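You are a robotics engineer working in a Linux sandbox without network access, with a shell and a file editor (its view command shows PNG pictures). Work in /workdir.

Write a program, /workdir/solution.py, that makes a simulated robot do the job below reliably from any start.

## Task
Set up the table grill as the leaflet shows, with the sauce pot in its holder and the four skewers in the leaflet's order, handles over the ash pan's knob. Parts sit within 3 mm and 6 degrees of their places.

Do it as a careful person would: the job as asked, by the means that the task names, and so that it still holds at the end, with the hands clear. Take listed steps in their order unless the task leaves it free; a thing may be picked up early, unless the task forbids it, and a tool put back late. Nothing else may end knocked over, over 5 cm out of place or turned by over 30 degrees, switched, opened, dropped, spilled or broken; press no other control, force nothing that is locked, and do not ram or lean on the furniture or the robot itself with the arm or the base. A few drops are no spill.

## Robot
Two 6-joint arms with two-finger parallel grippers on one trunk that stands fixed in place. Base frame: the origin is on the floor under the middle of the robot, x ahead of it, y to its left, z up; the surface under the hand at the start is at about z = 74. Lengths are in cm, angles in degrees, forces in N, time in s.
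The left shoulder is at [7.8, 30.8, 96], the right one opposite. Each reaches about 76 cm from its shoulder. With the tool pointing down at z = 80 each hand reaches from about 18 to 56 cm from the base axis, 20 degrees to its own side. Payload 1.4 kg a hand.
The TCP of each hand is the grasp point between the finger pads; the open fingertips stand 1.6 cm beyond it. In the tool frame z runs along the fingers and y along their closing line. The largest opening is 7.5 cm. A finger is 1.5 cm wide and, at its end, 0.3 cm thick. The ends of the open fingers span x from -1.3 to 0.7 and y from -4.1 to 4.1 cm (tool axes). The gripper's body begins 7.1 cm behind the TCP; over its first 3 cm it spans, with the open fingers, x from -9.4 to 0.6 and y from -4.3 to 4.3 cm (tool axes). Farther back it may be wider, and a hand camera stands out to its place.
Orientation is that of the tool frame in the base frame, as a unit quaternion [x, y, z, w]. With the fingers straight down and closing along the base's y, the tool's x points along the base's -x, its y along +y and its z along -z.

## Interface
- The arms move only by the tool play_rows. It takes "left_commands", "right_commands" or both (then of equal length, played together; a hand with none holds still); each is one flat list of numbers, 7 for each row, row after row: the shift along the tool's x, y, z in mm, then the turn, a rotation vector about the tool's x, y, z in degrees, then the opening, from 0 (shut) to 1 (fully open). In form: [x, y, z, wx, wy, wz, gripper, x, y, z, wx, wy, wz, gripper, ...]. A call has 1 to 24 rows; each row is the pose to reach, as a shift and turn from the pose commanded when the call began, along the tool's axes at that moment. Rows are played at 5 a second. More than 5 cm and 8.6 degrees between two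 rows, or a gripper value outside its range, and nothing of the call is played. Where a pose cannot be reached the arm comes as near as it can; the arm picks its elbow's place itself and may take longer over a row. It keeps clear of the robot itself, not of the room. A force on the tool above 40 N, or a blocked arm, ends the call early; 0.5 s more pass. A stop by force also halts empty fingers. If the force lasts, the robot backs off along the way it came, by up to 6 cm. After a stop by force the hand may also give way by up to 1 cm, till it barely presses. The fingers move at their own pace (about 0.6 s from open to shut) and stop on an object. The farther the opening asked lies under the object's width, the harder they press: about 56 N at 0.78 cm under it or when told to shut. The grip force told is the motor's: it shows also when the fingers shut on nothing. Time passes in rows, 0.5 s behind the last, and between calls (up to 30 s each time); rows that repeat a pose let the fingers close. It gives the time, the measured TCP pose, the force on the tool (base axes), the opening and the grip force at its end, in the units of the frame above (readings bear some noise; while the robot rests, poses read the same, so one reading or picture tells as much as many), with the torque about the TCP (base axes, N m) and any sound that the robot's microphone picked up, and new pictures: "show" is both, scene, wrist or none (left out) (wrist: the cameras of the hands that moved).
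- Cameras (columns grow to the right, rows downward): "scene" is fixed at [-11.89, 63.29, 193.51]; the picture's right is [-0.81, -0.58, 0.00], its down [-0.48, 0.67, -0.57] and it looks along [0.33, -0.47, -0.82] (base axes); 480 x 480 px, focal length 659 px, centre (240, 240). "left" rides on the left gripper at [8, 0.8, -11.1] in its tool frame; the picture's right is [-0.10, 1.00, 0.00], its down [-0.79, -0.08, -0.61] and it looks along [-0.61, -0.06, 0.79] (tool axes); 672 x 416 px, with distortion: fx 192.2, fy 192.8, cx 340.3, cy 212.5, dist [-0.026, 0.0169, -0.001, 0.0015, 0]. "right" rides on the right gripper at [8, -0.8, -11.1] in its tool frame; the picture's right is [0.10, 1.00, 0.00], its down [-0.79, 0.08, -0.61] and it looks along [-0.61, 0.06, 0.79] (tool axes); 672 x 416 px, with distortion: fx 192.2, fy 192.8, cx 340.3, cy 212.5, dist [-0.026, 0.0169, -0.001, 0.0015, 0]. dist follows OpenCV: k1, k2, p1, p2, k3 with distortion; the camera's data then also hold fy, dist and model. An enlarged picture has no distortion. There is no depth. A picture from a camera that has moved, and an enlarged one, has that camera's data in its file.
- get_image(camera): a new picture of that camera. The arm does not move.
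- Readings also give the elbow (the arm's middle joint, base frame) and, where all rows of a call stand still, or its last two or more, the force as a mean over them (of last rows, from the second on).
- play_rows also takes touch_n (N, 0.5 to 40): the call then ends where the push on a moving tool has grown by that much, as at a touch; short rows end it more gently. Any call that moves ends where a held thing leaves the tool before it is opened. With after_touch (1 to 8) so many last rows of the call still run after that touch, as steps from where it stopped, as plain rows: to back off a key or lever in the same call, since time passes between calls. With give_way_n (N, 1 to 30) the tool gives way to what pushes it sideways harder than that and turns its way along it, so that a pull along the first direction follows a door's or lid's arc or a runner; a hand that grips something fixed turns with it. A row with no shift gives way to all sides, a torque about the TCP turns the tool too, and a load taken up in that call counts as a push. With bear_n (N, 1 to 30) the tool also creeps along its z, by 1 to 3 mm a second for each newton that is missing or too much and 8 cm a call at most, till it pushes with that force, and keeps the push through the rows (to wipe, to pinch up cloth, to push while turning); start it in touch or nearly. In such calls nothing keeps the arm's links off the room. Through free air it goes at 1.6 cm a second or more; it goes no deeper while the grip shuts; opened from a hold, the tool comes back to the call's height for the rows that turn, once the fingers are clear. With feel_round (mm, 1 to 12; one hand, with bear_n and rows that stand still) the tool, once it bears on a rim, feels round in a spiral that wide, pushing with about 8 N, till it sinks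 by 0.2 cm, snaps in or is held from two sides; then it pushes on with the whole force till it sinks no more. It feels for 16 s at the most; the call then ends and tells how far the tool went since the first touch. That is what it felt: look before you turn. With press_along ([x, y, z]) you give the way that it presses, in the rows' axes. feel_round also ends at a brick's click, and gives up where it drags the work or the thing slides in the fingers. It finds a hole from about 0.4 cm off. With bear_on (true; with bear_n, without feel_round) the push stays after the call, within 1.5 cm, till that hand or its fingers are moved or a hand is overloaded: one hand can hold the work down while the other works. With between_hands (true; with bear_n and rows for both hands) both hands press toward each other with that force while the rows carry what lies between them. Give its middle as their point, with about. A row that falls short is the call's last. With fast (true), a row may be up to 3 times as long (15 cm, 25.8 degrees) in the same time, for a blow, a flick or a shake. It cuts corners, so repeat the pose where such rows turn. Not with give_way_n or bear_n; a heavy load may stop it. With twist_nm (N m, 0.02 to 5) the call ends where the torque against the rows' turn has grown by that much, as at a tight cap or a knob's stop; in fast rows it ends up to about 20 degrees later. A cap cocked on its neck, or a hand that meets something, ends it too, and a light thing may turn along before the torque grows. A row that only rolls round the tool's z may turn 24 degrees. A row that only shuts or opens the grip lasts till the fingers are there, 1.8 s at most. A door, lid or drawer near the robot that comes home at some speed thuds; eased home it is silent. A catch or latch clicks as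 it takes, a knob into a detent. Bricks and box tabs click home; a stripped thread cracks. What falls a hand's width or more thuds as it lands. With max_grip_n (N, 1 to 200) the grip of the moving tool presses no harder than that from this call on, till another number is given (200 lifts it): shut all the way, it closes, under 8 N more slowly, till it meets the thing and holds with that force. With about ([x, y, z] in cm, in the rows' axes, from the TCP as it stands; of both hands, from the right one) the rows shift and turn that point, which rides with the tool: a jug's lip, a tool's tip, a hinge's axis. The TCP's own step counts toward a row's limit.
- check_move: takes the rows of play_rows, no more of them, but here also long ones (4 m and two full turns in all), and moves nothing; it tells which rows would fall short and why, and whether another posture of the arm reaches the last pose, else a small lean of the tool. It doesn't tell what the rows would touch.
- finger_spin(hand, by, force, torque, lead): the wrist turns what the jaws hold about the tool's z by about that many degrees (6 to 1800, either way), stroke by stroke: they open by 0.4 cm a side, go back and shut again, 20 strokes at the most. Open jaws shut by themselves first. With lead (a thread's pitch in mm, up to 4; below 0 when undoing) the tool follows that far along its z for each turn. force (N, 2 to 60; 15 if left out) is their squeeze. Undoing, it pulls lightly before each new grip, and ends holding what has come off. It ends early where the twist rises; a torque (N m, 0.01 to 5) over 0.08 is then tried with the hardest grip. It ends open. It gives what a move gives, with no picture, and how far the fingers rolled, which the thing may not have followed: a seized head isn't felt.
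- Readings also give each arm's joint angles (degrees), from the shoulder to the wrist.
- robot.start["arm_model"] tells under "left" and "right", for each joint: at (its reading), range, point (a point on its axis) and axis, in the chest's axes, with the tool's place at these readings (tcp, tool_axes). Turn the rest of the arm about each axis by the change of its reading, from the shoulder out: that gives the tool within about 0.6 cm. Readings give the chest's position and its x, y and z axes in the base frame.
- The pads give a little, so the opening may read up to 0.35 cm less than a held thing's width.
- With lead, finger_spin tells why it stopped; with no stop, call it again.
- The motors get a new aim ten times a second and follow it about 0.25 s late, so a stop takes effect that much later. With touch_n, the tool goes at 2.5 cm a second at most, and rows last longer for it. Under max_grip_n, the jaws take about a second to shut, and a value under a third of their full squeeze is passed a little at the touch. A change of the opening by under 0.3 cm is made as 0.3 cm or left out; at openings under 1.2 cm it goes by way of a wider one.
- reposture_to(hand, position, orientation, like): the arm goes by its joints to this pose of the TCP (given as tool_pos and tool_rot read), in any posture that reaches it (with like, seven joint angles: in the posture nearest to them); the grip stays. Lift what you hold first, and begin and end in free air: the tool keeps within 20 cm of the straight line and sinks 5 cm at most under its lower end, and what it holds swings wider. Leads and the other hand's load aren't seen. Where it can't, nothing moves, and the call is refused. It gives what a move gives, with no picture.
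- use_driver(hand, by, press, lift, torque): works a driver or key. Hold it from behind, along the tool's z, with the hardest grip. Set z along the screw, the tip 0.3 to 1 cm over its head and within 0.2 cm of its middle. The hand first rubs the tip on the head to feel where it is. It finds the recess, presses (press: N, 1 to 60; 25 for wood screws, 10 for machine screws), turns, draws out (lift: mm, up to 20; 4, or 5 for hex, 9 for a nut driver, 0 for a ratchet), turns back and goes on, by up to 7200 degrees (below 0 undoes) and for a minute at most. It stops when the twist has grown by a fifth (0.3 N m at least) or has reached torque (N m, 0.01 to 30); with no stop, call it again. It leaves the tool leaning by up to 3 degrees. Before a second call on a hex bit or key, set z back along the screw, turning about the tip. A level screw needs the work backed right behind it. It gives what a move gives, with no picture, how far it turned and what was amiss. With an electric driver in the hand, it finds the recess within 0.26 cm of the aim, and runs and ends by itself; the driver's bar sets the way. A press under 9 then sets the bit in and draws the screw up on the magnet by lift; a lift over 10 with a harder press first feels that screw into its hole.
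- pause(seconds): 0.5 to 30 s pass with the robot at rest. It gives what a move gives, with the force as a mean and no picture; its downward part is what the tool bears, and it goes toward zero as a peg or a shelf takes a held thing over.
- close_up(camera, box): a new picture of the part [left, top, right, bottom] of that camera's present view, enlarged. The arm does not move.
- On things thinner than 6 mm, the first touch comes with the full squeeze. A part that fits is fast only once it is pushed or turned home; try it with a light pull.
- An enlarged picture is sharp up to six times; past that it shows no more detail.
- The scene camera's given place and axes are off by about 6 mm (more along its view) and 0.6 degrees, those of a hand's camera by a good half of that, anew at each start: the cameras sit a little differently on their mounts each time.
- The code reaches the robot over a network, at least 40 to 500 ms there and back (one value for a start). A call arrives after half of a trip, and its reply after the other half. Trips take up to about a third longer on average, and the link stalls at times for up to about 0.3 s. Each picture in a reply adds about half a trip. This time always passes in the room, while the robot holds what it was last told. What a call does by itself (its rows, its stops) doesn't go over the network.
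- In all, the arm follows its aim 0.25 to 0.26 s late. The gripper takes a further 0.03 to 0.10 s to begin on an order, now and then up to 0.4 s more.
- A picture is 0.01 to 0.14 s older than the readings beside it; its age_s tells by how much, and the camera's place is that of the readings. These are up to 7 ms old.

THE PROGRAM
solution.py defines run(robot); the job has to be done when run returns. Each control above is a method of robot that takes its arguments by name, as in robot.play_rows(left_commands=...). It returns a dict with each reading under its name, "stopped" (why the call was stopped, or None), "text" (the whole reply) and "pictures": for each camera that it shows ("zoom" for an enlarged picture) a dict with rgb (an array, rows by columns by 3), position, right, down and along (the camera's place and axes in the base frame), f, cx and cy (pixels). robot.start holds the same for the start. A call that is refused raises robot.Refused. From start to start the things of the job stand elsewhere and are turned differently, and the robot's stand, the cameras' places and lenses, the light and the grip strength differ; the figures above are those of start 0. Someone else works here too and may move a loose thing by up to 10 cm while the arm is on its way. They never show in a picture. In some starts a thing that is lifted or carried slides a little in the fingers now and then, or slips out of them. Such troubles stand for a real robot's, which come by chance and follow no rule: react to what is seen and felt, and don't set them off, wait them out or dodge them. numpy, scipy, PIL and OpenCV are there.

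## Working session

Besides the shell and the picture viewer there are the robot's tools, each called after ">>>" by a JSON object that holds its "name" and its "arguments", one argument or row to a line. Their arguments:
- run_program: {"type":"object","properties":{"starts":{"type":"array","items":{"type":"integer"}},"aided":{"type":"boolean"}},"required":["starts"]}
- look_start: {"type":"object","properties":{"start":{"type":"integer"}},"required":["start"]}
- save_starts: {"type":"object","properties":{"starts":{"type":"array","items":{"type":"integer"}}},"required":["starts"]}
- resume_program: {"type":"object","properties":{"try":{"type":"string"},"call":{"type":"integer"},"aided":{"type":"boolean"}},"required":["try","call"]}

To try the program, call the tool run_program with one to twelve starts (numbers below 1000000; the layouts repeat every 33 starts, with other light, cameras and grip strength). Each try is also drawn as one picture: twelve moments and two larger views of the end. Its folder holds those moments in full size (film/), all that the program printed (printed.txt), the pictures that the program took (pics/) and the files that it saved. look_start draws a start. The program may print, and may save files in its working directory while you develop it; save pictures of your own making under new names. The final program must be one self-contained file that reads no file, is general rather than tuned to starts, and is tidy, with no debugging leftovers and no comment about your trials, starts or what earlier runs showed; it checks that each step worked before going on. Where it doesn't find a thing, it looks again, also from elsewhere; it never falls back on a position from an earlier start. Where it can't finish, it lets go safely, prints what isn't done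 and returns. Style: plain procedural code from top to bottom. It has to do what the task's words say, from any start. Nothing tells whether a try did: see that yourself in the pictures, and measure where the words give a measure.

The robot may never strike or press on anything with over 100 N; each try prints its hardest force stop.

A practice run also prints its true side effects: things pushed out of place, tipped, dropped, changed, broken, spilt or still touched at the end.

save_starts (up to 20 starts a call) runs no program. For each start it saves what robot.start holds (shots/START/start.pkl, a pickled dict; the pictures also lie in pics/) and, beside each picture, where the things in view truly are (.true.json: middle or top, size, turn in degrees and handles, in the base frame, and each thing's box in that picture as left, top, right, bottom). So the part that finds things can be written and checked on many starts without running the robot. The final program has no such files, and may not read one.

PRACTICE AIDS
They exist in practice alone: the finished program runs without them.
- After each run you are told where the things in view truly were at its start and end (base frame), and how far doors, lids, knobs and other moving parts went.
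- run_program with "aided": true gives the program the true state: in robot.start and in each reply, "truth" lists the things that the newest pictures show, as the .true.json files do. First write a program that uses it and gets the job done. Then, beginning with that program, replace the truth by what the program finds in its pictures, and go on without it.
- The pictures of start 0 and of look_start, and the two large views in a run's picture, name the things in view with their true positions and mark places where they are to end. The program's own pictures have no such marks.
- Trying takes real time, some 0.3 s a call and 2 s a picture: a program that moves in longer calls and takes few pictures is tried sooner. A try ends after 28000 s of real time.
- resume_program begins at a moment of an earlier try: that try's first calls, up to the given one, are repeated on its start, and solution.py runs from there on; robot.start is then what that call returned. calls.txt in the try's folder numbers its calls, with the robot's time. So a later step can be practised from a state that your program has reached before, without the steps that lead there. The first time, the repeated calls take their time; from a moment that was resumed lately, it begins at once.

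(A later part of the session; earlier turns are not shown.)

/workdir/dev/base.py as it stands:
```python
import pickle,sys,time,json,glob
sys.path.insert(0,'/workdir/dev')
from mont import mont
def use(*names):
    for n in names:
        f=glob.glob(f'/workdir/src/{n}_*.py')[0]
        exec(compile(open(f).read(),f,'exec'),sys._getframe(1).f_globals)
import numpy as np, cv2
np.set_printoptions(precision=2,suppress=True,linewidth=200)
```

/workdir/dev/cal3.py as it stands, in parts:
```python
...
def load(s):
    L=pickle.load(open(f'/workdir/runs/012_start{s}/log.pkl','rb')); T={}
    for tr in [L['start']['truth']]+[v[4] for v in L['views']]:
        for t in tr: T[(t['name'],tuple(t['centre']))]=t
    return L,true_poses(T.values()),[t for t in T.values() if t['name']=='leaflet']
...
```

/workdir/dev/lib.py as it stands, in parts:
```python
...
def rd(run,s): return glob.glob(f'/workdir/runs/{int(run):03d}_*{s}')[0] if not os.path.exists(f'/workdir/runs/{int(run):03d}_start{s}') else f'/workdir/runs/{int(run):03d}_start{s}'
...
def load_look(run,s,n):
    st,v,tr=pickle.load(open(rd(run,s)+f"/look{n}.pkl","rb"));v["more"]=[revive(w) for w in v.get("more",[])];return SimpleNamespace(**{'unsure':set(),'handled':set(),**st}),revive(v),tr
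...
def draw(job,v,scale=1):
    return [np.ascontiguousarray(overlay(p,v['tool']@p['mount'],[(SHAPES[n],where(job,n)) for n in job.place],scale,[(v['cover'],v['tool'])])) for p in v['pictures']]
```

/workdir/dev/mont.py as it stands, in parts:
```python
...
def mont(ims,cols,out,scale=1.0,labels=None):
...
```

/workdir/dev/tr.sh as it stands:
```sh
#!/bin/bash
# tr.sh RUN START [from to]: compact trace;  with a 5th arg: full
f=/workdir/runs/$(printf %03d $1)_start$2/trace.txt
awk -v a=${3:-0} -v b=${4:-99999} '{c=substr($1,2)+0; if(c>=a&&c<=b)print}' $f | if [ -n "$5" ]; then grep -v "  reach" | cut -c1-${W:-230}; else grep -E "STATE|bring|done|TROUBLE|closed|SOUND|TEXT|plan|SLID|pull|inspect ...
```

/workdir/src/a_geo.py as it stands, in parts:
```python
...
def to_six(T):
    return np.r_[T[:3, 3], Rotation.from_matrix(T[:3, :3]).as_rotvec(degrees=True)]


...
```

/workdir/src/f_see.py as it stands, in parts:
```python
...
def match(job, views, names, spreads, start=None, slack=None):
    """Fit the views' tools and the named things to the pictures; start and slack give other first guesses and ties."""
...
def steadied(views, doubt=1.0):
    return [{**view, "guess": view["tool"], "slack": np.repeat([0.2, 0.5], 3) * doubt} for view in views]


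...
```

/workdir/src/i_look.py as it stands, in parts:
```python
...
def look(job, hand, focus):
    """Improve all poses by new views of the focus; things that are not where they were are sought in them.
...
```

```bash
cd /workdir/dev; W=260 ./tr.sh 30 13 424 488 f | head -70; cat show2.py; cat lib.py
```

```text
[427 985 1046]   register 3 0.70 [ 0.11 -0.21  0.01 -0.19 -0.18  0.38]
[427 985 1047]   register 3 0.57 [ 0.59 -0.75  0.41 -0.15  0.3   0.81]
[427 985 1047] look 69 lr corr 0.51 1.2 *grill 0.71/6984 *ash p 0.57/3440 skewe 0.31/1451 *pot 0.75/643 leafl 0.42/798 *first 0.72/3823 *secon 0.66/3354 sausa 0.23/240 peppe 0.29/455 chees 0.35/335  | ash pan true [-0.13 -2.13  2.8 ] err [-0.05 -0.02 -0.01] ya
[427 985 1047] inspected ash p [-0.18 -0.   -0.01  0.03] grate [-0.11  0.05  0.11  0.21] first [0.05 0.04 0.06 0.64] secon [-0.06 -0.04  0.02  1.04] pot [0.03 0.08 0.09 1.35]
[427 985 1047] STATE sausage
[427 985 1047] bring sausage 2.50 right 29 True
[434 1008 1063]   register 3 0.46 [-0.23 -0.11  0.24 -0.96  1.12 -0.01]
[434 1008 1063] look 70 r corr 0.09 1.3 skewe 0.24/5527 *sausa 0.29/1381 peppe 0.16/2158 chees 0.17/1516 
[434 1008 1063]   locate sausage share 0.40 colour 0.01 length 1383 [ 52.45 -50.62  77.27] -85
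[434 1008 1063]   locate sausage share 0.29 colour 0.01 length 644 [ 52.5  -50.43  77.27] 92
[434 1008 1064]   locate sausage share 0.33 colour 0.00 length 125 [ 58.39 -47.73  75.41] 66
[434 1008 1064]   locate sausage share 0.44 colour 0.03 length 798 [ 55.9  -47.56  75.47] -179
[434 1008 1064]   locate sausage share 0.34 colour 0.00 length 399 [ 57.92 -46.71  75.33] 54
[434 1008 1064] TROUBLE the sausage is not seen where it was
[436 1017 1068] STATE sausage
[441 1026 1078]   register 5 0.49 [-0.18  0.18 -0.33  0.33 -0.21  0.03]
[441 1026 1078]   locate sausage share 0.29 colour 0.02 length 1219 [ 51.76 -50.02  77.27] -79
[441 1026 1078]   locate sausage share 0.17 colour 0.00 length 948 [ 52.1  -50.19  77.27] 95
[441 1026 1079]   locate sausage share 0.48 colour 0.01 length 491 [ 56.63 -37.48  75.39] 12
[441 1026 1079]   locate sausage share 0.41 colour 0.00 length 1048 [ 41.06 -45.86  75.26] -79
[441 1026 1079]   locate sausage share 0.41 colour 0.00 length 1459 [ 44.55 -45.8   75.32] -93
[446 1038 1090]   register 5 0.53 [ 0.   -0.06  0.23 -0.09 -0.44 -0.03]
[446 1038 1090]   locate sausage share 0.15 colour 0.00 length 954 [ 51.23 -40.75  77.27] 99
[446 1038 1090]   locate sausage share 0.18 colour 0.05 length 1350 [ 51.02 -41.14  77.26] -78
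[446 1038 1091]   locate sausage share 0.48 colour 0.00 length 941 [ 40.64 -45.69  75.4 ] -75
[446 1038 1091]   locate sausage share 0.51 colour 0.00 length 602 [ 42.12 -55.62  75.37] -78
[446 1038 1091]   locate sausage share 0.32 colour 0.00 length 1161 [ 44.01 -46.86  75.41] -106
[451 1050 1101]   register 5 0.51 [ 0.12  0.29 -0.32  0.57  0.17  0.13]
[451 1050 1101]   locate sausage share 0.26 colour 0.18 length 1153 [ 51.8  -49.73  77.26] -80
[451 1050 1101]   locate sausage share 0.28 colour 0.00 length 945 [ 52.26 -49.71  77.26] 95
[451 1050 1101]   locate sausage share 0.45 colour 0.00 length 1000 [ 40.95 -45.83  75.27] -79
[451 1050 1101]   locate sausage share 0.29 colour 0.00 length 791 [ 56.49 -37.57  75.37] -172
[451 1050 1101]   locate sausage share 0.47 colour 0.01 length 478 [ 56.72 -37.48  75.39] 11
[456 1061 1111]   register 5 0.61 [-0.05 -0.07  0.09 -0.13 -0.02  0.03]
[456 1061 1111]   locate sausage share 0.33 colour 0.18 length 688 [ 51.76 -50.08  77.25] -83
[456 1061 1111]   locate sausage share 0.21 colour 0.00 length 579 [ 50.7  -40.85  77.26] 99
[456 1061 1112]   locate sausage share 0.38 colour 0.27 length 1094 [ 45.7  -37.15  75.35] -9
[456 1061 1112]   locate sausage share 0.33 colour 0.09 length 1145 [ 45.15 -46.04  75.37] -92
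[456 1061 1112]   locate sausage share 0.43 colour 0.26 length 882 [ 45.95 -41.44  75.39] -6
[462 1075 1124]   register 5 0.67 [-0.14 -0.05 -0.08  0.36 -0.23 -0.26]
[462 1075 1124]   locate sausage share 0.24 colour 0.00 length 938 [ 51.1  -39.61  77.26] -79
[462 1075 1124]   locate sausage share 0.17 colour 0.00 length 1299 [ 50.76 -39.78  77.26] 100
[462 1075 1125]   locate sausage share 0.29 colour 0.03 length 1084 [ 52.75 -35.53  75.42] -96
[462 1075 1125]   locate sausage share 0.30 colour 0.15 length 1163 [ 51.9  -35.15  75.37] -84
[462 1075 1125]   locate sausage share 0.32 colour 0.00 length 947 [ 50.67 -35.86  75.38] -97
[469 1097 1139]   register 0 0.75 [-0.55 -0.    0.06  0.58 -0.68 -0.21]
[469 1097 1140]   locate sausage share 0.41 colour 0.00 length 66 [ 51.14 -39.56  77.26] -82
[469 1097 1140]   locate sausage share 0.14 colour 0.00 length 159 [ 50.85 -39.64  77.26] 98
[469 1097 1140]   locate sausage share 0.46 colour 0.00 length 448 [ 51.65 -35.19  75.41] -92
[469 1097 1141]   locate sausage share 0.38 colour 0.00 length 440 [ 50.45 -35.11  75.41] 94
[469 1097 1141]   locate sausage share 0.40 colour 0.00 length 388 [ 49.89 -34.87  75.42] -88
[474 1109 1150]   register 0 0.81 [ 0.15 -0.2   0.18 -0.14  0.7   0.15]
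[474 1109 1150]   locate sausage share 0.40 colour 0.00 length 284 [ 52.12 -48.59  77.26] 99
[474 1109 1150]   locate sausage share 0.43 colour 0.00 length 657 [ 50.89 -39.72  77.26] -81
[474 1109 1151]   locate sausage share 0.41 colour 0.00 length 734 [ 51.73 -34.11  75.38] 82
[474 1109 1151]   locate sausage share 0.53 colour 0.04 length 726 [ 51.61 -34.55  75.44] -85
[474 1109 1151]   locate sausage share 0.51 colour 0.00 length 553 [ 46.61 -35.61  75.41] -76
[482 1130 1165]   register 0 0.75 [ 0.07 -0.23  0.21 -0.33  0.26  0.04]
[482 1130 1165]   locate sausage share 0.78 colour 0.00 length 782 [ 52.02 -48.6   77.26] -81
[482 1130 1165]   locate sausage share 0.55 colour 0.00 length 1121 [ 52.02 -48.62  77.26] 99
[482 1130 1166]   locate sausage share 0.27 colour 0.00 length 409 [66.29 30.94 75.41] -46
[482 1130 1166]   locate sausage share 0.28 colour 0.18 length 262 [80.07 47.09 75.4 ] -60
[482 1130 1166]   locate sausage share 0.33 colour 0.12 length 214 [78.22 47.32 75.39] -58
[488 1144 1178]   register 5 0.57 [ 0.02 -0.13 -0.01  0.57 -0.63  0.16]
[488 1144 1178]   locate sausage share 0.73 colour 0.75 length 683 [ 51.9  -48.49  77.25] -81
[488 1144 1178]   locate sausage share 0.56 colour 0.00 length 535 [ 52.16 -48.6   77.25] 98
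[488 1144 1178] STATE sausage
[488 1144 1179] bring sausage inf left 0 True
[488 1144 1179] TROUBLE the sausage cannot be brought to its place
[488 1144 1179] STATE sausage
from lib import *
run,s=sys.argv[1:3];ims=[];lab=[]
for n in sys.argv[3:]:
    job,v,tr=load_look(run,int(s),n.rstrip('rw'));k=0 if 'w' in n else 1
    ims.append(v['pictures'][k]['rgb'][::-1,::-1,::-1] if 'r' in n else draw(job,v)[k][::-1,::-1]);lab.append(n)
mont(ims,2,'/workdir/view/a.png',1,lab)
from base import *
import glob as _g
for _f in sorted(_g.glob('/workdir/src/*.py')): exec(compile(open(_f).read(),_f,'exec'))
from mot1 import true_poses,overlay,start_truth
VERB=[]
def TRACE(*a): VERB.append(' '.join(('%.2f'%x if isinstance(x,(float,np.floating)) else str(x)) for x in a))
def TRACE_LOOK(*a): pass
def TRACE_SAVE(*a): pass
def TRACE_STATE(*a): pass
def revive(v):
    for p in v['pictures']:
        if p['rgb'].ndim<3: p['rgb']=cv2.imdecode(p['rgb'],1)
        t=p['rgb'].astype(np.float32);p['tones']=[cv2.GaussianBlur(t,(0,0),s) for s in (0.8,1.6,3.2)]
    return v
def rd(run,s): return glob.glob(f'/workdir/runs/{int(run):03d}_*{s}')[0] if not os.path.exists(f'/workdir/runs/{int(run):03d}_start{s}') else f'/workdir/runs/{int(run):03d}_start{s}'
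import os
def load_look(run,s,n):
    st,v,tr=pickle.load(open(rd(run,s)+f"/look{n}.pkl","rb"));v["more"]=[revive(w) for w in v.get("more",[])];return SimpleNamespace(**{'unsure':set(),'handled':set(),**st}),revive(v),tr
def load_views(run,s,tag='survey'):
    st,vs,tr=pickle.load(open(rd(run,s)+f'/{tag}.pkl','rb'));return SimpleNamespace(**{'unsure':set(),'handled':set(),**st}),[[revive(v) for v in x] for x in vs]
def draw(job,v,scale=1):
    return [np.ascontiguousarray(overlay(p,v['tool']@p['mount'],[(SHAPES[n],where(job,n)) for n in job.place],scale,[(v['cover'],v['tool'])])) for p in v['pictures']]
```

```bash
cd /workdir/dev; W=260 ./tr.sh 30 13 0 60 f | head -50; ./py show2.py 30 13 70 70r 70w 70rw
```

```text
[11 23 16] mount left [-0.09  0.22 -0.32  0.   -0.   -0.  ] {'tips': (np.float64(0.43406770117867816), np.float64(4839.563771807506))}
[24 52 35] mount right [ 0.24 -0.12 -0.3  -0.   -0.    0.  ] {'tips': (np.float64(0.5041436956453837), np.float64(4950.174151824005))}
[24 52 44]   locate grill share 0.87 colour 0.82 length 4044 [46.45 -8.18 74.  ] 17
[24 52 44]   locate grill share 0.71 colour 0.82 length 4148 [46.48 -7.87 74.  ] -163
[24 52 44]   locate grill share 0.44 colour 0.67 length 4695 [49.3  -6.96 74.  ] -166
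[24 52 45]   locate grill share 0.72 colour 0.82 length 4157 [46.4  -7.92 74.  ] -163
[24 52 55]   locate grill share 0.85 colour 0.68 length 2997 [44.28 -8.21 74.  ] 18
[24 52 55]   locate grill share 0.70 colour 0.65 length 3021 [43.   -9.35 74.  ] 18
[24 52 55]   locate grill share 0.35 colour 0.53 length 3430 [46.51 -7.3  74.  ] 29
[24 52 55]   locate grill share 0.70 colour 0.70 length 2586 [44.03 -8.1  74.  ] -163
[24 52 56]   register 0 0.88 [ 0.08  0.07 -0.19 -0.09 -0.34  0.08]
[24 52 56]   register 0 0.84 [-0.09  0.13  0.16 -0.02  0.28 -0.19]
[24 52 70]   locate ash pan share 0.81 colour 0.75 length 6096 [36.69 15.35 74.  ] -98
[24 52 71]   locate ash pan share 0.57 colour 0.70 length 7442 [48.5  13.74 74.  ] 82
[24 52 71]   locate ash pan share 0.40 colour 0.70 length 6939 [40.51 10.03 74.  ] -8
[24 52 80]   locate rail stand share 0.82 colour 0.74 length 3119 [56.6  35.72 74.  ] 170
[24 52 80]   locate rail stand share 0.82 colour 0.72 length 3119 [56.61 35.72 74.  ] -10
[24 52 80]   locate rail stand share 0.61 colour 0.65 length 3223 [55.37 35.82 74.  ] -11
[24 52 92]   locate skewer rest share 0.70 colour 0.48 length 6005 [ 51.44 -45.82  74.  ] -81
[24 52 93]   locate skewer rest share 0.34 colour 0.48 length 6067 [ 51.48 -44.78  74.  ] -79
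[24 52 93]   locate skewer rest share 0.26 colour 0.46 length 6572 [ 49.76 -46.04  74.  ] -124
[24 52 103]   locate grate share 0.82 colour 0.77 length 10690 [60.37 16.8  74.  ] 86
[24 52 104]   locate grate share 0.72 colour 0.70 length 11045 [60.47 18.74 74.  ] 86
[24 52 105]   locate grate share 0.65 colour 0.64 length 10688 [60.75 22.25 74.  ] 86
[24 52 111]   locate pot share 0.85 colour 0.85 length 609 [ 39.24 -28.52  74.  ] 3
[24 52 111]   locate pot share 0.85 colour 0.85 length 618 [ 39.21 -28.49  74.  ] -7
[24 52 111]   locate pot share 0.86 colour 0.83 length 592 [ 39.28 -28.56  74.  ] 12
[24 52 118]   locate leaflet share 0.89 colour 0.78 length 853 [ 85.83 -34.2   74.  ] -82
[24 52 118]   locate leaflet share 0.59 colour 0.75 length 825 [ 86.84 -39.27  74.  ] -82
[24 52 118]   locate leaflet share 0.50 colour 0.68 length 864 [ 84.95 -24.88  74.  ] -82
[24 52 120]   locate first rail share 0.72 colour 0.50 length 2176 [57.03 37.67 74.43] 169
[24 52 121]   locate first rail share 0.72 colour 0.50 length 2440 [56.2  33.33 74.43] 169
[24 52 122]   locate second rail share 0.79 colour 0.50 length 1866 [57.05 37.75 74.43] 170
[24 52 125]   locate sausage share 0.72 colour 0.72 length 1389 [ 51.77 -48.26  77.28] -81
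[24 52 125]   locate sausage share 0.51 colour 0.00 length 1458 [ 51.77 -48.23  77.29] 99
[24 52 128]   locate maize share 0.78 colour 0.05 length 1589 [ 51.01 -43.45  77.28] -81
[24 52 128]   locate maize share 0.69 colour 0.03 length 1307 [ 52.48 -52.94  77.28] -81
[24 52 137]   locate maize share 0.72 colour 0.83 length 1657 [ 60.72 -31.54  75.37] -112
[24 52 137]   locate maize share 0.61 colour 0.00 length 1275 [ 60.71 -31.59  75.39] 68
[24 52 137]   locate maize share 0.64 colour 0.80 length 1643 [ 60.6  -31.8   75.37] -114
[24 52 140]   locate pepper share 0.72 colour 0.70 length 1975 [ 52.56 -52.97  77.27] -81
[24 52 141]   locate pepper share 0.58 colour 0.00 length 2121 [ 52.46 -52.89  77.28] 99
[24 52 143]   locate cheese share 0.86 colour 0.72 length 1875 [ 51.11 -43.45  77.27] -81
[24 52 144]   locate cheese share 0.72 colour 0.00 length 1826 [ 51.17 -43.46  77.27] 99
[24 52 146] order (np.float64(0.8332921159361929), ('sausage', 'maize', 'pepper', 'cheese'))
[24 52 146] STATE ash pan
[24 52 154] plan 9 [ 45.93  -0.41  74.     0.     0.   -63.75] [('ash pan', 'left')]
[30 97 179]   register 0 0.80 [ 0.57  0.43 -0.06  2.06 -1.01 -0.17]
[30 97 180] look 1 l corr 0.62 2.9 *ash p 0.71/6054 
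[34 108 187] look 2 l corr 0.11 0.3 *ash p 0.73/6429 
```

View /workdir/view/a.png

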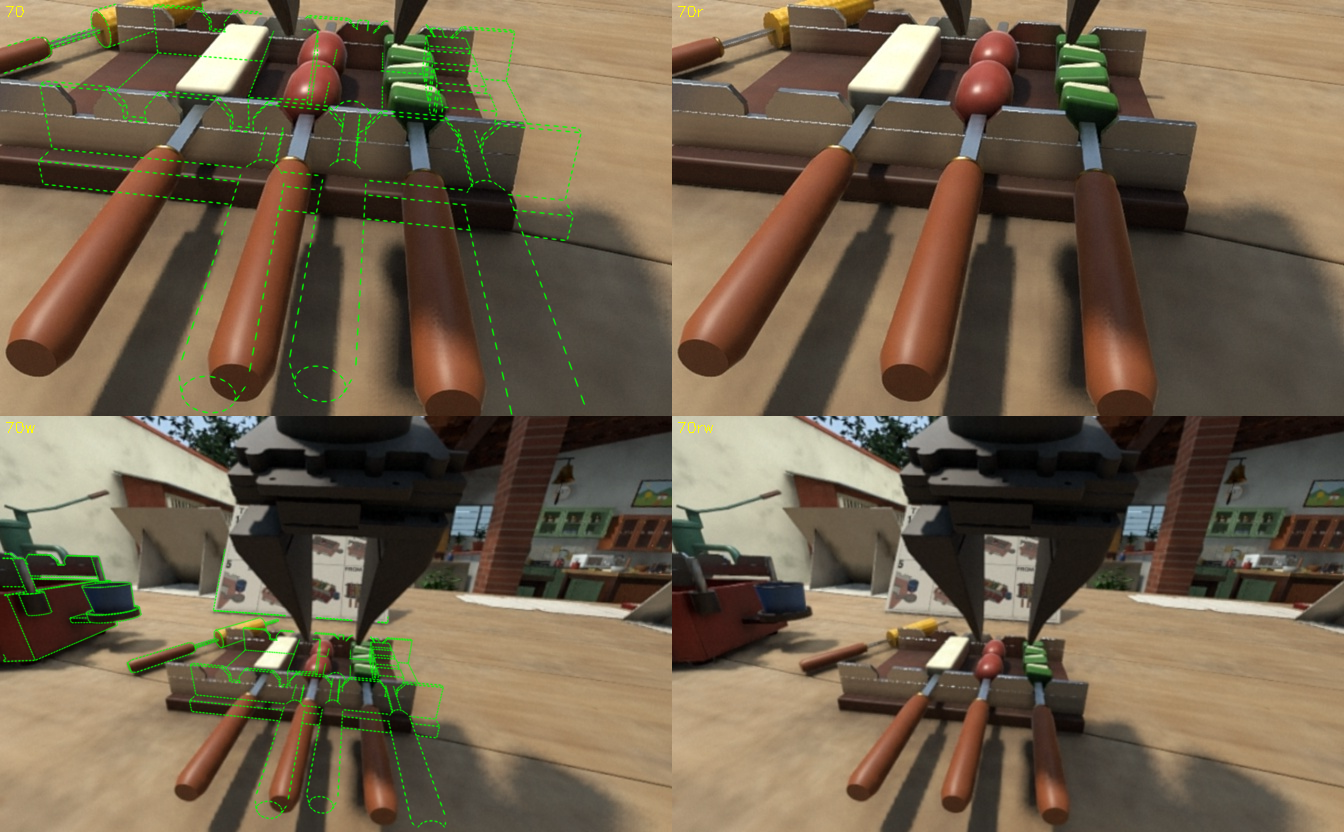

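```bash
cd /workdir/dev; cat > drift.py <<'E'
# drift.py RUN START NAME...: estimate of a thing over the looks (relative to the grill's truth where known)
from lib import *
import re
run,s=sys.argv[1:3];d=rd(run,int(s))
N=sorted(int(re.findall(r'look(\d+)',f)[0]) for f in glob.glob(d+'/look*.pkl'))
last=None
for n in N:
    st,v,tr=pickle.load(open(f'{d}/look{n}.pkl','rb'));job=SimpleNamespace(**st)
    now=np.concatenate([to_six(job.place[k])[[0,1,5]] for k in sys.argv[3:]])
    if last is None or np.abs(now-last).max()>0.3: print(n,v['hand'],v['tool'][:3,3],now);last=now
E
./py drift.py 30 13 "skewer rest" cheese sausage pepper; grep -o "look [0-9]* .*" ../runs/030_start13/trace.txt | grep -E "skewe" | sed -E 's/^(look [0-9]+ [lr]+).*(skewe [0-9.]+\/[0-9]+).*/\1 \2/' | tr '\n' ';'
```

```text
1 left [35.75 16.   83.53] [ 51.46 -45.8  -81.17  -2.38   0.     0.11   2.41  -0.03   0.41   7.23  -0.08   0.36]
9 right [ 42.02 -15.95  81.95] [ 51.45 -45.64 -81.1   -2.33  -0.04   0.5    2.46  -0.02   0.32   7.25  -0.04   0.34]
10 right [ 38.58 -12.76  81.99] [ 51.68 -46.09 -80.6   -2.33  -0.04   0.5    2.38   0.17  -0.29   7.25  -0.04   0.34]
11 right [37.22 -5.41 81.81] [ 51.47 -45.86 -81.59  -2.41  -0.02  -0.24   2.36   0.03  -0.45   7.25  -0.17   0.01]
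12 right [38.51  1.75 81.62] [ 51.48 -46.14 -81.08  -2.4   -0.03  -0.18   2.4   -0.01  -0.26   7.24  -0.05   0.18]
16 right [41.04 -4.31 88.82] [ 51.43 -46.23 -81.15  -2.27  -0.01   0.32   2.49  -0.     0.38   7.25   0.12   1.07]
25 left [27.01 -9.65 86.94] [ 51.43 -46.06 -81.49  -2.44   0.05   0.51   2.4    0.03   0.74   7.28  -0.04   0.79]
31 right [32.71 -7.53 84.45] [ 51.43 -45.82 -81.13  -2.39  -0.02   0.51   2.34   0.3    0.1    6.96   0.09   0.76]
37 left [36.11 -5.54 86.81] [ 51.47 -45.9  -81.56  -2.43   0.     0.63   2.38   0.04   0.55   7.22  -0.07   0.85]
48 left [42.21 -1.74 91.18] [ 52.11 -47.26 -79.5   -1.9   -0.01   4.85   2.33   0.04  -0.03   7.22  -0.07   0.85]
50 left [42.34 -3.16 87.21] [ 52.16 -47.41 -79.45  -1.85  -0.04   5.17   2.31   0.05  -0.21   7.22  -0.07   0.85]
52 left [42.5  -3.57 91.43] [ 52.09 -47.49 -79.77  -1.85  -0.04   5.2    2.31   0.05  -0.22   7.22  -0.07   0.85]
56 left [51.13  1.28 90.62] [ 52.09 -47.98 -80.41  -1.85  -0.04   5.2    2.09   0.44  -0.68   7.22  -0.07   0.85]
58 left [51.81  0.14 88.97] [ 52.03 -48.06 -80.74  -1.84  -0.05   5.25   2.08   0.44  -0.66   7.22  -0.07   0.85]
60 left [51.93  0.16 85.96] [ 51.96 -47.94 -81.07  -1.85  -0.07   5.25   2.08   0.44  -0.66   7.22  -0.07   0.85]
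62 right [ 39.58 -27.79  84.23] [ 52.09 -48.02 -80.85  -1.58  -0.25   5.61   2.17   0.32   0.44   7.22  -0.07   0.85]
65 right [ 54.   -16.27  87.06] [ 52.04 -48.5  -81.7   -1.39  -0.37   5.17   2.18   0.3    0.5    7.22  -0.07   0.85]
look 10 rl skewe 0.40/1848;look 12 rl skewe 0.48/380;look 13 rl skewe 0.47/370;look 14 rl skewe 0.47/372;look 18 rl skewe 0.44/378;look 20 rl skewe 0.49/350;look 56 lr skewe 0.43/857;look 57 lr skewe 0.42/721;look 58 lr skewe 0.40/606;look 59 lr skewe 0.46/443;look 60 lr skewe 0.41/395;look 62 r skewe 0.27/939;look 63 r skewe 0.27/992;look 64 r skewe 0.24/1071;look 65 rl skewe 0.35/787;look 66 rl skewe 0.34/374;look 67 rl skewe 0.39/296;look 68 rl skewe 0.37/319;look 69 lr skewe 0.31/1451;look 70 r skewe 0.24/5527;
```

```bash
cd /workdir/dev; grep -E "look (4[6-9]|50) " -B2 ../runs/030_start13/trace.txt | cut -c1-200; cat > /tmp/t.py <<'E'
from lib import *
job,v,tr=load_look(30,13,48);j0,_,_=load_look(30,13,47)
views=[v]+v['more']
for n in ('skewer rest','cheese','sausage','pepper'): job.place[n]=j0.place[n]
names=list(job.place)
poses,shares=match(job,steadied(views,0.01),names,(0.1,0.08),slack={n:[0.001]*6 for n in names});print({n:np.round(s,2).tolist() for n,s in shares.items()})
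poses,shares=match(job,steadied(views,0.01),names,(0.5, 0.4, 0.3, 0.25, 0.2, 0.15, 0.1, 0.08));print({n:np.round(s,2).tolist() for n,s in shares.items()});print(to_six(poses['skewer rest']))
mont([i for w in views for i in draw(job,w)],2,'/workdir/view/a.png',1,list('abcd'))
E
./py /tmp/t.py; sed -n '/^def fit/,$p' ../src/d_fit.py
```

```text
[296 710 738] home first rail None 3.60 [0.1  0.01]
[297 716 742]   reach [0.1  0.11] [0.08 0.04 0.1 ]
[299 716 743] look 46 l corr 0.11 0.2 *first 0.65/2574 
[299 716 743] home first rail None 0 [0.23 0.22]
[300 720 746]   reach [0.07 0.1 ] [ 0.05 -0.02 -0.1 ]
[302 720 747] look 47 l corr 0.07 0.1 *first 0.64/2566 
--
[303 722 749] closed first rail 0.29 [-0.04 -0.09 -0.12  0.02  0.03 -0.11]
[311 740 774]   register 0 0.74 [ 0.87  0.41 -0.09 -0.41  2.6   0.79]
[311 740 774] look 48 lr corr 0.89 2.0 *grill 0.73/6965 *first 0.77/3394  | first rail true [-1.46 -4.49 15.1 ] err [-0.04 -0.05  0.05] yaw -0.2 tilt 2 est 2.3
[312 746 781]   reach [0.11 0.05] [ 0.1   0.02 -0.01]
[315 746 784] look 49 lr corr 0.05 0.2 *grill 0.73/6695 *first 0.78/3520  | first rail true [-0.01 -4.9  13.2 ] err [ 0.02 -0.03  0.05] yaw -0.1 tilt 0 est 0.2
[315 746 784] home grill first rail 3.25 [0.1  0.04]
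[316 752 790]   reach [0.07 0.09] [ 0.01  0.06 -0.08]
[319 752 793] look 50 lr corr 0.03 0.1 *grill 0.72/6928 *first 0.80/3394  | first rail true [-0.01 -4.9  11.1 ] err [ 0.   -0.06  0.1 ] yaw 0.1 tilt 1 est 0.2
{'grill': [0.72, 6962.89], 'ash pan': [0.58, 2882.83], 'skewer rest': [0.61, 212.33], 'grate': [0.78, 12962.43], 'pot': [0.84, 317.89], 'leaflet': [0.6, 1102.9], 'first rail': [0.76, 3444.18], 'sausage': [0.25, 118.72], 'maize': [0.69, 233.83], 'pepper': [0.18, 52.0], 'cheese': [0.27, 166.83], 'rail stand': [0.87, 851.99], 'second rail': [0.58, 484.21]}
{'grill': [0.73, 6969.7], 'ash pan': [0.57, 2926.5], 'skewer rest': [0.73, 243.36], 'grate': [0.78, 12958.73], 'pot': [0.84, 318.03], 'leaflet': [0.61, 1115.78], 'first rail': [0.77, 3452.16], 'sausage': [0.9, 120.15], 'maize': [0.7, 241.39], 'pepper': [0.64, 66.83], 'cheese': [0.75, 166.64], 'rail stand': [0.88, 843.92], 'second rail': [0.6, 481.62]}
[ 51.51 -45.28  73.96  -0.01  -0.   -81.36]
def fit(poses, ties, sightings, spreads):
    """Move the named poses so that the shapes' edges meet the pictures' edges.

    ties: (a, b, pose of b in a, its six uncertainties); a is None for the base frame.
    sightings: (picture, name of the tool that took it, name of a thing, its shape, (shape, name) pairs that may hide it).
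    spreads: how far to search in each round, in cm at the thing.
    Returns the poses, and for each thing the share of its edges that are matched and their length in pixels.
    """
    poses, names = dict(poses), list(poses)
    slot = {name: slice(6 * i, 6 * i + 6) for i, name in enumerate(names)}
    shown = {}
    for turn, spread in enumerate(spreads):
        H, g = np.eye(6 * len(names)) * 1e-6, np.zeros(6 * len(names))
        matched = {}
        for a, b, T, sigma in ties:
            now = poses[b] if a is None else inv(poses[a]) @ poses[b]
            J = np.zeros((6, len(g)))
            J[:, slot[b]] = np.eye(6)
            if a is not None:
                back = inv(now)
                J[:3, slot[a]] = -np.c_[back[:3, :3], np.radians(np.cross(back[:3, 3], back[:3, :3].T).T)]
                J[3:, slot[a]] = -np.c_[np.zeros((3, 3)), back[:3, :3]]
            J /= np.array(sigma)[:, None]
            H += J.T @ J
            g += J.T @ (to_six(inv(now) @ T) / sigma)
        for k, (picture, eye, name, shape, cover) in enumerate(sightings):
            camera = poses[eye] @ picture["mount"]
            if turn % 4 == 0:
                shown[k] = edges_in_view(picture, camera, shape, poses[name], [(s, poses[n]) for s, n in cover])
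            if len(shown[k]) < 5:
                continue
            V = inv(camera) @ poses[name]
            seen, pixels, runs, lengths = edge_lines(picture, V, shape, shown[k])
            scale = picture["f"] / np.maximum(seen[:, 2], 2.0)
            reach = float(np.clip(spread * np.median(scale), 1.0, 24.0))
            offset, worth = find_edges(picture, pixels, runs, reach)
            across = runs[:, ::-1] * [1, -1]
            pull = np.c_[across, -np.sum(across * seen[:, :2], 1) / np.maximum(seen[:, 2], 2.0)] * scale[:, None]
            own, back = pull @ V[:3, :3], -pull @ picture["mount"][:3, :3].T
            J = np.c_[own, np.radians(np.cross(shape["points"][shown[k]], own)),
                      back, np.radians(np.cross(carry(picture["mount"], seen), back))]
            weight = worth * lengths / scale / 4 / ((0.3 + 0.25 * reach) ** 2 + (0.06 * scale) ** 2)
            both = np.r_[slot[name], slot[eye]]
            H[np.ix_(both, both)] += J.T @ (J * weight[:, None])
            g[both] += J.T @ (weight * offset)
            matched[name] = matched.get(name, 0) + np.array([worth @ lengths, lengths.sum()])
        step = np.linalg.solve(H, g)
        for name in names:
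            poses[name] = poses[name] @ from_six(step[slot[name]])
    return poses, {name: (m[0] / m[1], m[1]) for name, m in matched.items()}


def edge_maps(picture, level):
    """For eight directions of an edge, how much of such an edge lies at or near each pixel."""
    if ("maps", level) not in picture:
        tone, stride = picture["tones"][level], 2 ** level
        gx, gy = (cv2.Sobel(tone, cv2.CV_32F, a, b)[::stride, ::stride] * stride / 4 for a, b in ((1, 0), (0, 1)))
        light = tone[::stride, ::stride].mean(2) + 25
        maps = []
        for angle in np.arange(8) * np.pi / 8:
            c, s = np.float32(np.cos(angle)), np.float32(np.sin(angle))
            g = np.maximum(np.linalg.norm(gy * c - gx * s, axis=2) - np.linalg.norm(gx * c + gy * s, axis=2), 0) / light
            g = g ** 2 / (g ** 2 + 0.15 ** 2)
            maps.append(g - 0.5 * cv2.GaussianBlur(g, (0, 0), 4))
        picture["maps", level] = np.pad(maps, ((0, 0), (1, 1), (1, 1)))
    return picture["maps", level]


def edge_scores(picture, level, seen, runs):
    """The edge maps' values under points in the camera's axes, which run in the given directions."""
    maps = edge_maps(picture, level)
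    pixels = project(picture, seen)
    along = runs[..., :2] * seen[..., 2:] - seen[..., :2] * runs[..., 2:]
    bins = np.rint(np.arctan2(along[..., 1], along[..., 0]) * 8 / np.pi).astype(int) % 8
    cells = np.clip(np.rint(pixels / 2 ** level + 1), 0, np.array(maps.shape[:0:-1]) - 1).astype(int)
    return maps[bins, cells[..., 1], cells[..., 0]]


# Mean and spread of brightness, red over green and green over blue (logarithms), against the table's wood.
COLOURS = {"red": (-0.9, 0.65, -0.05, 0.55, 0.22, 0.12), "steel": (0.0, -0.19, -0.21, 0.45, 0.07, 0.08),
           "brown": (-0.85, 0.14, -0.08, 0.4, 0.07, 0.07), "black": (-1.0, -0.06, -0.13, 0.35, 0.07, 0.08),
           "blue": (-1.0, -0.5, -0.6, 0.4, 0.25, 0.17), "handle": (-0.38, 0.32, 0.06, 0.3, 0.08, 0.08),
           "yellow": (-0.05, 0.05, 0.7, 0.4, 0.12, 0.28), "cream": (0.25, -0.13, -0.12, 0.3, 0.07, 0.08),
           "green": (-0.8, -0.48, 0.38, 0.55, 0.18, 0.22), "paper": (0.05, -0.09, -0.16, 0.3, 0.06, 0.06),
           "wood": (-0.15, 0.0, 0.0, 0.35, 0.045, 0.055)}


def tints(rgb):
    return np.log(rgb + 8) @ np.array([[1 / 3, 1, 0], [1 / 3, -1, 1], [1 / 3, 0, -1]], np.float32)


def likeness(tint, colour):
    model = np.array(COLOURS[colour], np.float32)
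    return np.exp(-0.5 * np.sum(((tint - model[:3]) / model[3:]) ** 2, -1))


def colour_maps(picture, wood):
    """For each colour, how surely each pixel has it, at half the picture's size and with a blank border."""
    if "colours" not in picture:
        tint = tints(picture["tones"][0][::2, ::2]) - wood
        like = np.array([likeness(tint, colour) for colour in COLOURS])
        sure = like / (like + like[-1] + 0.03)
        sure[-1] = like[-1] / (like[-1] + 0.1)
        picture["colours"] = np.pad(sure, ((0, 0), (1, 1), (1, 1)))
    return picture["colours"]


def colour_scores(picture, maps, seen, colours):
    cells = np.clip(project(picture, seen) / 2 + 1.5, 0, np.array(maps.shape[:0:-1]) - 1).astype(int)
    return maps[colours, cells[..., 1], cells[..., 0]]
```

View /workdir/view/a.png

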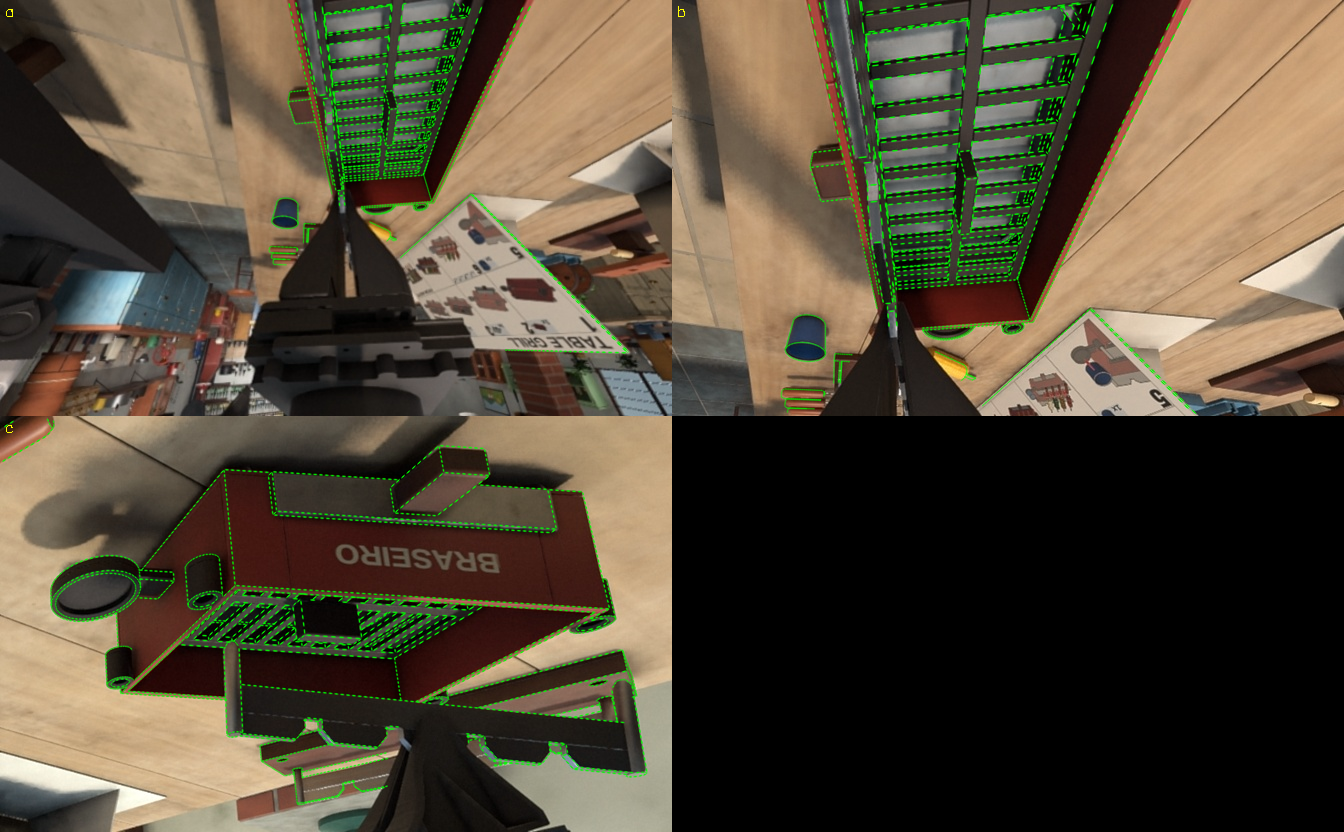

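```bash
cd /workdir/dev; for s in 17 61; do echo == $s; ./tr.sh 30 $s | grep -v STATE | cut -c1-140; done
```

```text
== 17
[25 53 150] plan 11 [ 51.9   -1.83  74.     0.     0.   -79.43] []
[43 114 191] closed grill 0.38 [ 0.04 -0.02  0.08  0.03 -0.1   0.15]
[69 177 260] done ash pan None
[69 177 262] plan 1 [ 51.38  -1.68  74.     0.     0.   -79.33] []
[69 177 262] bring ash pan 3.46 left 3 True
[86 221 296] TEXT ['stopped in row 8 (left hand): the force on the tool passed its limit at 40 N (the readings are from after the stop); the
[86 223 296] TROUBLE the left arm was stopped: stopped in row 8 (left hand): the force on the tool passed its limit at 40 N (the readings ar
[88 229 302] plan 1 [ 51.59  -1.55  74.     0.     0.   -78.6 ] []
[88 229 302] bring ash pan 5.48 left 2 True
[100 258 327] TROUBLE the fingers do not get round the ash pan
[102 265 334] plan 5 [ 44.09   2.22  74.     0.     0.   -60.95] [('ash pan', 'left')]
[113 286 350] closed ash pan 3.54 [-0.11 -0.11 -0.04  0.06 -0.08 -0.25]
[154 377 428] closed grill 0.40 [ 0.1   0.1  -0.08 -0.17  0.26 -0.23]
[178 424 481] done ash pan None
[178 424 483] plan 1 [ 43.72   1.84  74.     0.     0.   -58.79] []
[178 424 483] bring ash pan 0.05 left 1 True
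[196 478 518] closed ash pan 3.55 [-0.13  0.01 -0.07 -0.16  0.03 -0.22]
[232 542 588] done ash pan [-0.05 -3.47  0.    0.43]
[249 574 614] done ash pan [-0.08  0.02  0.    0.21]
[249 574 614] bring grate 1.40 left 10 True
[261 597 633] closed grate 0.78 [-0.1   0.01 -0.04  0.16 -0.34 -0.04]
[293 657 702] done grate [ 0.17 -0.06  0.1   0.2 ]
[293 657 702] bring first rail 0.41 left 13 True
[305 680 720] closed first rail 0.29 [ 0.06  0.02  0.17 -0.03 -0.32 -0.06]
[341 747 812] done first rail [ 0.07 -0.04  0.08  0.74]
[341 747 812] bring second rail 0.80 left 14 True
[353 771 832] closed second rail 0.29 [-0.09  0.02  0.08  0.19 -0.36 -0.06]
[381 820 906] done second rail [-0.04 -0.03 -0.03  0.77]
[381 820 906] bring pot 1.25 right 1 True
[396 857 935] closed pot 4.70 [ 0.07  0.09 -0.01 -0.12  0.12 -0.08]
[422 905 998] done pot [0.08 0.07 0.09 1.79]
[431 927 1018] inspected ash p [ 0.04 -0.02  0.    0.05] grate [ 0.15 -0.07  0.08  0.1 ] first [0.09 0.06 0.05 0.83] secon [-0.05  0.05 -0.1
[431 927 1018] bring sausage 0.34 right 23 True
[444 962 1043] closed sausage 1.49 [-0.04 -0.06 -0.12  0.29 -0.3  -0.2 ]
[469 1006 1096] done sausage [-0.02  0.04  0.04  0.47]
[469 1006 1096] bring maize 0.69 right 26 True
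[481 1030 1114] closed maize 1.49 [ 0.11 -0.04  0.17  0.01  0.3   0.23]
[505 1072 1163] done maize [-0.05  0.08  0.03  0.49]
[505 1072 1163] bring pepper 0.34 right 22 True
[522 1107 1190] closed pepper 1.49 [ 0.01  0.04  0.04 -0.02  0.01  0.03]
[556 1176 1265] done pepper [ 0.12  0.25 -0.06  0.79]
[572 1205 1292] closed pepper 1.49 [-0.12 -0.07 -0.14  0.13 -0.12  0.38]
[586 1229 1320] done pepper [ 0.16 -0.18 -0.04  0.73]
[611 1268 1353] closed pepper 1.49 [ 0.02 -0.04  0.07  0.05 -0.07 -0.03]
[626 1296 1383] done pepper [-0.02  0.11 -0.04  1.29]
[626 1296 1383] bring cheese 0.34 right 23 True
[641 1323 1405] closed cheese 1.49 [-0.08 -0.03 -0.01  0.12 -0.18 -0.11]
[669 1379 1466] done cheese [-0.02  0.04  0.04  0.57]
[678 1402 1486] inspected ash p [ 0.05 -0.03 -0.01  0.13] grate [ 0.16 -0.08  0.1   0.07] first [0.09 0.02 0.05 0.64] secon [ 0.03  0.08 -0.
== 61
[59 157 237] plan 9 [ 45.9    5.25  74.     0.     0.   -86.22] [('ash pan', 'left'), ('grate', 'left')]
[74 212 270] closed ash pan 3.52 [-0.09  0.08  0.06 -0.36  0.11  0.11]
[102 275 325] closed grate 3.98 [-0.14 -0.   -0.02  0.2  -0.37 -0.09]
[133 352 391] closed grill 0.40 [ 0.01  0.1   0.04 -0.08 -0.02  0.22]
[168 432 468] closed grill 0.40 [-0.03  0.14 -0.13 -0.21  0.05 -0.06]
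[187 473 516] done ash pan None
[187 473 532] plan 5 [ 45.39  -3.16  74.     0.     0.   -68.7 ] [('pot', 'right'), ('maize', 'right')]
[203 533 569] closed pot 4.66 [-0.14  0.15 -0.02  0.04  0.12 -0.06]
[241 626 656] closed maize 1.43 [ 0.04 -0.12  0.12  0.39 -0.34  0.1 ]
[250 655 686]   SLID maize [ 0.4   0.79  0.73 -0.03] [0.67 0.01 0.32 0.06 4.38 0.08]
[279 717 745] closed grill 0.40 [-0.1  -0.05 -0.16  0.14 -0.01 -0.01]
[299 756 795] done ash pan None
[299 756 797] plan 1 [ 44.67  -2.69  74.     0.     0.   -67.07] []
[299 756 797] bring ash pan 3.39 left 2 True
[314 796 830] closed ash pan 3.52 [ 0.04  0.03 -0.02  0.    0.08 -0.07]
[350 862 910] done ash pan [ 0.19 -3.65  0.    0.05]
[371 917 952] done ash pan [-0.08 -0.04 -0.    0.13]
[371 917 953] bring grate 3.65 left 16 True
[392 974 994] closed grate 3.98 [-0.05 -0.09  0.02  0.19 -0.11 -0.07]
[432 1044 1077] done grate [-0.04  0.03  0.1   0.08]
[432 1044 1078] bring first rail 0.80 left 20 True
[444 1071 1099] closed first rail 0.26 [ 0.1  -0.1   0.24  0.12 -0.04 -0.03]
[473 1123 1168] done first rail [-0.07 -0.03  0.06  0.97]
[473 1123 1168] bring second rail 1.17 left 21 True
[485 1148 1186] closed second rail 0.26 [-0.21 -0.07 -0.    0.09 -0.46  0.  ]
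[521 1217 1272] done second rail [0.04 0.04 0.02 0.32]
[521 1217 1273] bring pot 0.46 right 20 True
[538 1268 1308] closed pot 4.66 [ 0.02  0.14 -0.02 -0.41  0.05 -0.06]
[562 1319 1366] done pot [-0.09  0.16  0.27  0.49]
[569 1336 1379] inspected ash p [-0.11 -0.01  0.01  0.07] grate [-0.08  0.06  0.09  0.12] first [-0.08  0.01  0.06  0.53] secon [ 0.05  0.06
[569 1336 1379] bring sausage 2.30 right 21 True
[581 1364 1403] closed sausage 1.47 [-0.   -0.18 -0.04  0.17  0.39 -0.22]
[609 1424 1478] done sausage [0.06 0.31 0.04 0.32]
[629 1470 1520] closed sausage 1.47 [-0.07 -0.03 -0.1   0.24 -0.28 -0.03]
[644 1500 1555] done sausage [-0.01  0.07  0.02  0.18]
[644 1500 1555] bring maize 1.64 right 20 True
[664 1550 1590] closed maize 1.47 [-0.11  0.01  0.1  -0.35 -0.17 -0.06]
[698 1622 1675] done maize [ 0.06 -0.09  0.21  0.23]
[712 1645 1697] closed maize 1.47 [ 0.11  0.04  0.16  0.14  0.52 -0.14]
[729 1684 1739] done maize [0.1  0.18 0.04 0.71]
[729 1684 1739] bring pepper 0.88 right 19 True
[734 1697 1748] TROUBLE the pepper is not seen where it was
[736 1705 1752] bring pepper 0.81 right 52 True
[747 1725 1768] closed pepper 1.50 [-0.12 -0.11  0.09  0.15 -0.28 -0.01]
[776 1780 1830] done pepper [ 0.07  0.12 -0.03  0.98]
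[776 1780 1830] bring cheese 0.34 right 23 True
[789 1810 1853] closed cheese 1.50 [ 0.07 -0.04  0.05  0.1  -0.06  0.07]
[815 1861 1909] done cheese [0.05 0.2  0.03 0.9 ]
[829 1886 1931] closed cheese 1.50 [0.12 0.13 0.19 0.08 0.38 0.05]
[854 1931 1986] done cheese [ 0.01 -0.36  0.04  0.53]
[868 1954 2009] closed cheese 1.50 [ 0.03 -0.11  0.06 -0.09  0.21  0.18]
[889 1994 2061] done cheese [0.04 0.19 0.03 0.67]
[895 2006 2074] inspected ash p [-0.14  0.04 -0.02  0.06] grate [-0.06  0.08  0.1   0.09] first [0.03 0.02 0.06 0.05] secon [0.08 0.   0.03 
```

```bash
cd /workdir/dev; sed -n '/^\[69 /,/^\[102 /p' ../runs/030_start17/trace.txt | cut -c1-200; ./py show2.py 30 17 9 10 11w 12
```

```text
[69 177 260] look 8 r corr 0.06 1.0 *grill 0.61/7893 grate 0.50/936 secon 0.37/434 
[69 177 260] done ash pan None
[69 177 260] STATE ash pan
[69 177 262] plan 1 [ 51.38  -1.68  74.     0.     0.   -79.33] []
[69 177 262] bring ash pan 3.46 left 3 True
[76 199 276]   register 0 0.77 [ 0.26 -0.64  0.02  0.03  0.15  0.66]
[76 199 277] look 9 l corr 0.47 0.6 *ash p 0.69/5974 
[77 204 279]   reach [0.1  0.14] [-0.09 -0.02 -0.13]
[79 204 281] look 10 l corr 0.06 0.2 *ash p 0.71/7288 
[79 204 281] home ash pan None 3.60 [0.11 0.11]
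[80 210 284]   reach [0.3  0.54] [-0.24  0.17  0.52]
[81 213 287]   reach [0.3  0.55] [-0.26  0.09  0.52]
[82 217 290]   reach [0.31 0.58] [-0.24  0.17  0.54]
[84 217 291] look 11 l corr 0.14 0.2 *ash p 0.73/7728 
[84 217 291] home ash pan None 0 [0.45 0.62]
[85 221 294]   reach [0.52 0.62] [-0.46  0.11  0.57]
[86 221 296] TEXT ['stopped in row 8 (left hand): the force on the tool passed its limit at 40 N (the readings are from after the stop); the commanded pose is now the measured one']
[86 223 296] TROUBLE the left arm was stopped: stopped in row 8 (left hand): the force on the tool passed its limit at 40 N (the readings are from after the stop); the commanded pose is now the measur
[88 229 300] STATE ash pan
[88 229 302] plan 1 [ 51.59  -1.55  74.     0.     0.   -78.6 ] []
[88 229 302] bring ash pan 5.48 left 2 True
[92 239 309]   register 0 0.76 [-0.14  0.    0.18 -0.06 -0.23 -0.01]
[92 239 309] look 12 l corr 0.14 0.2 *ash p 0.74/6494 
[93 244 312]   reach [0.06 0.33] [-0.05 -0.02 -0.31]
[95 244 314] look 13 l corr 0.06 0.1 *ash p 0.72/6884 
[95 244 314] home ash pan None 3.60 [0.12 0.31]
[96 250 318]   reach [0.18 2.  ] [-0.13 -0.1   1.95]
[97 254 321]   reach [0.34 2.06] [-0.18 -0.23  1.99]
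[98 258 325]   reach [0.23 1.93] [-0.11 -0.16  1.87]
[100 258 327] look 14 l corr 0.17 0.3 *ash p 0.74/7146 
[100 258 327] home ash pan None 0 [0.21 2.1 ]
[100 258 327] TROUBLE the fingers do not get round the ash pan
[102 265 332] STATE ash pan
```

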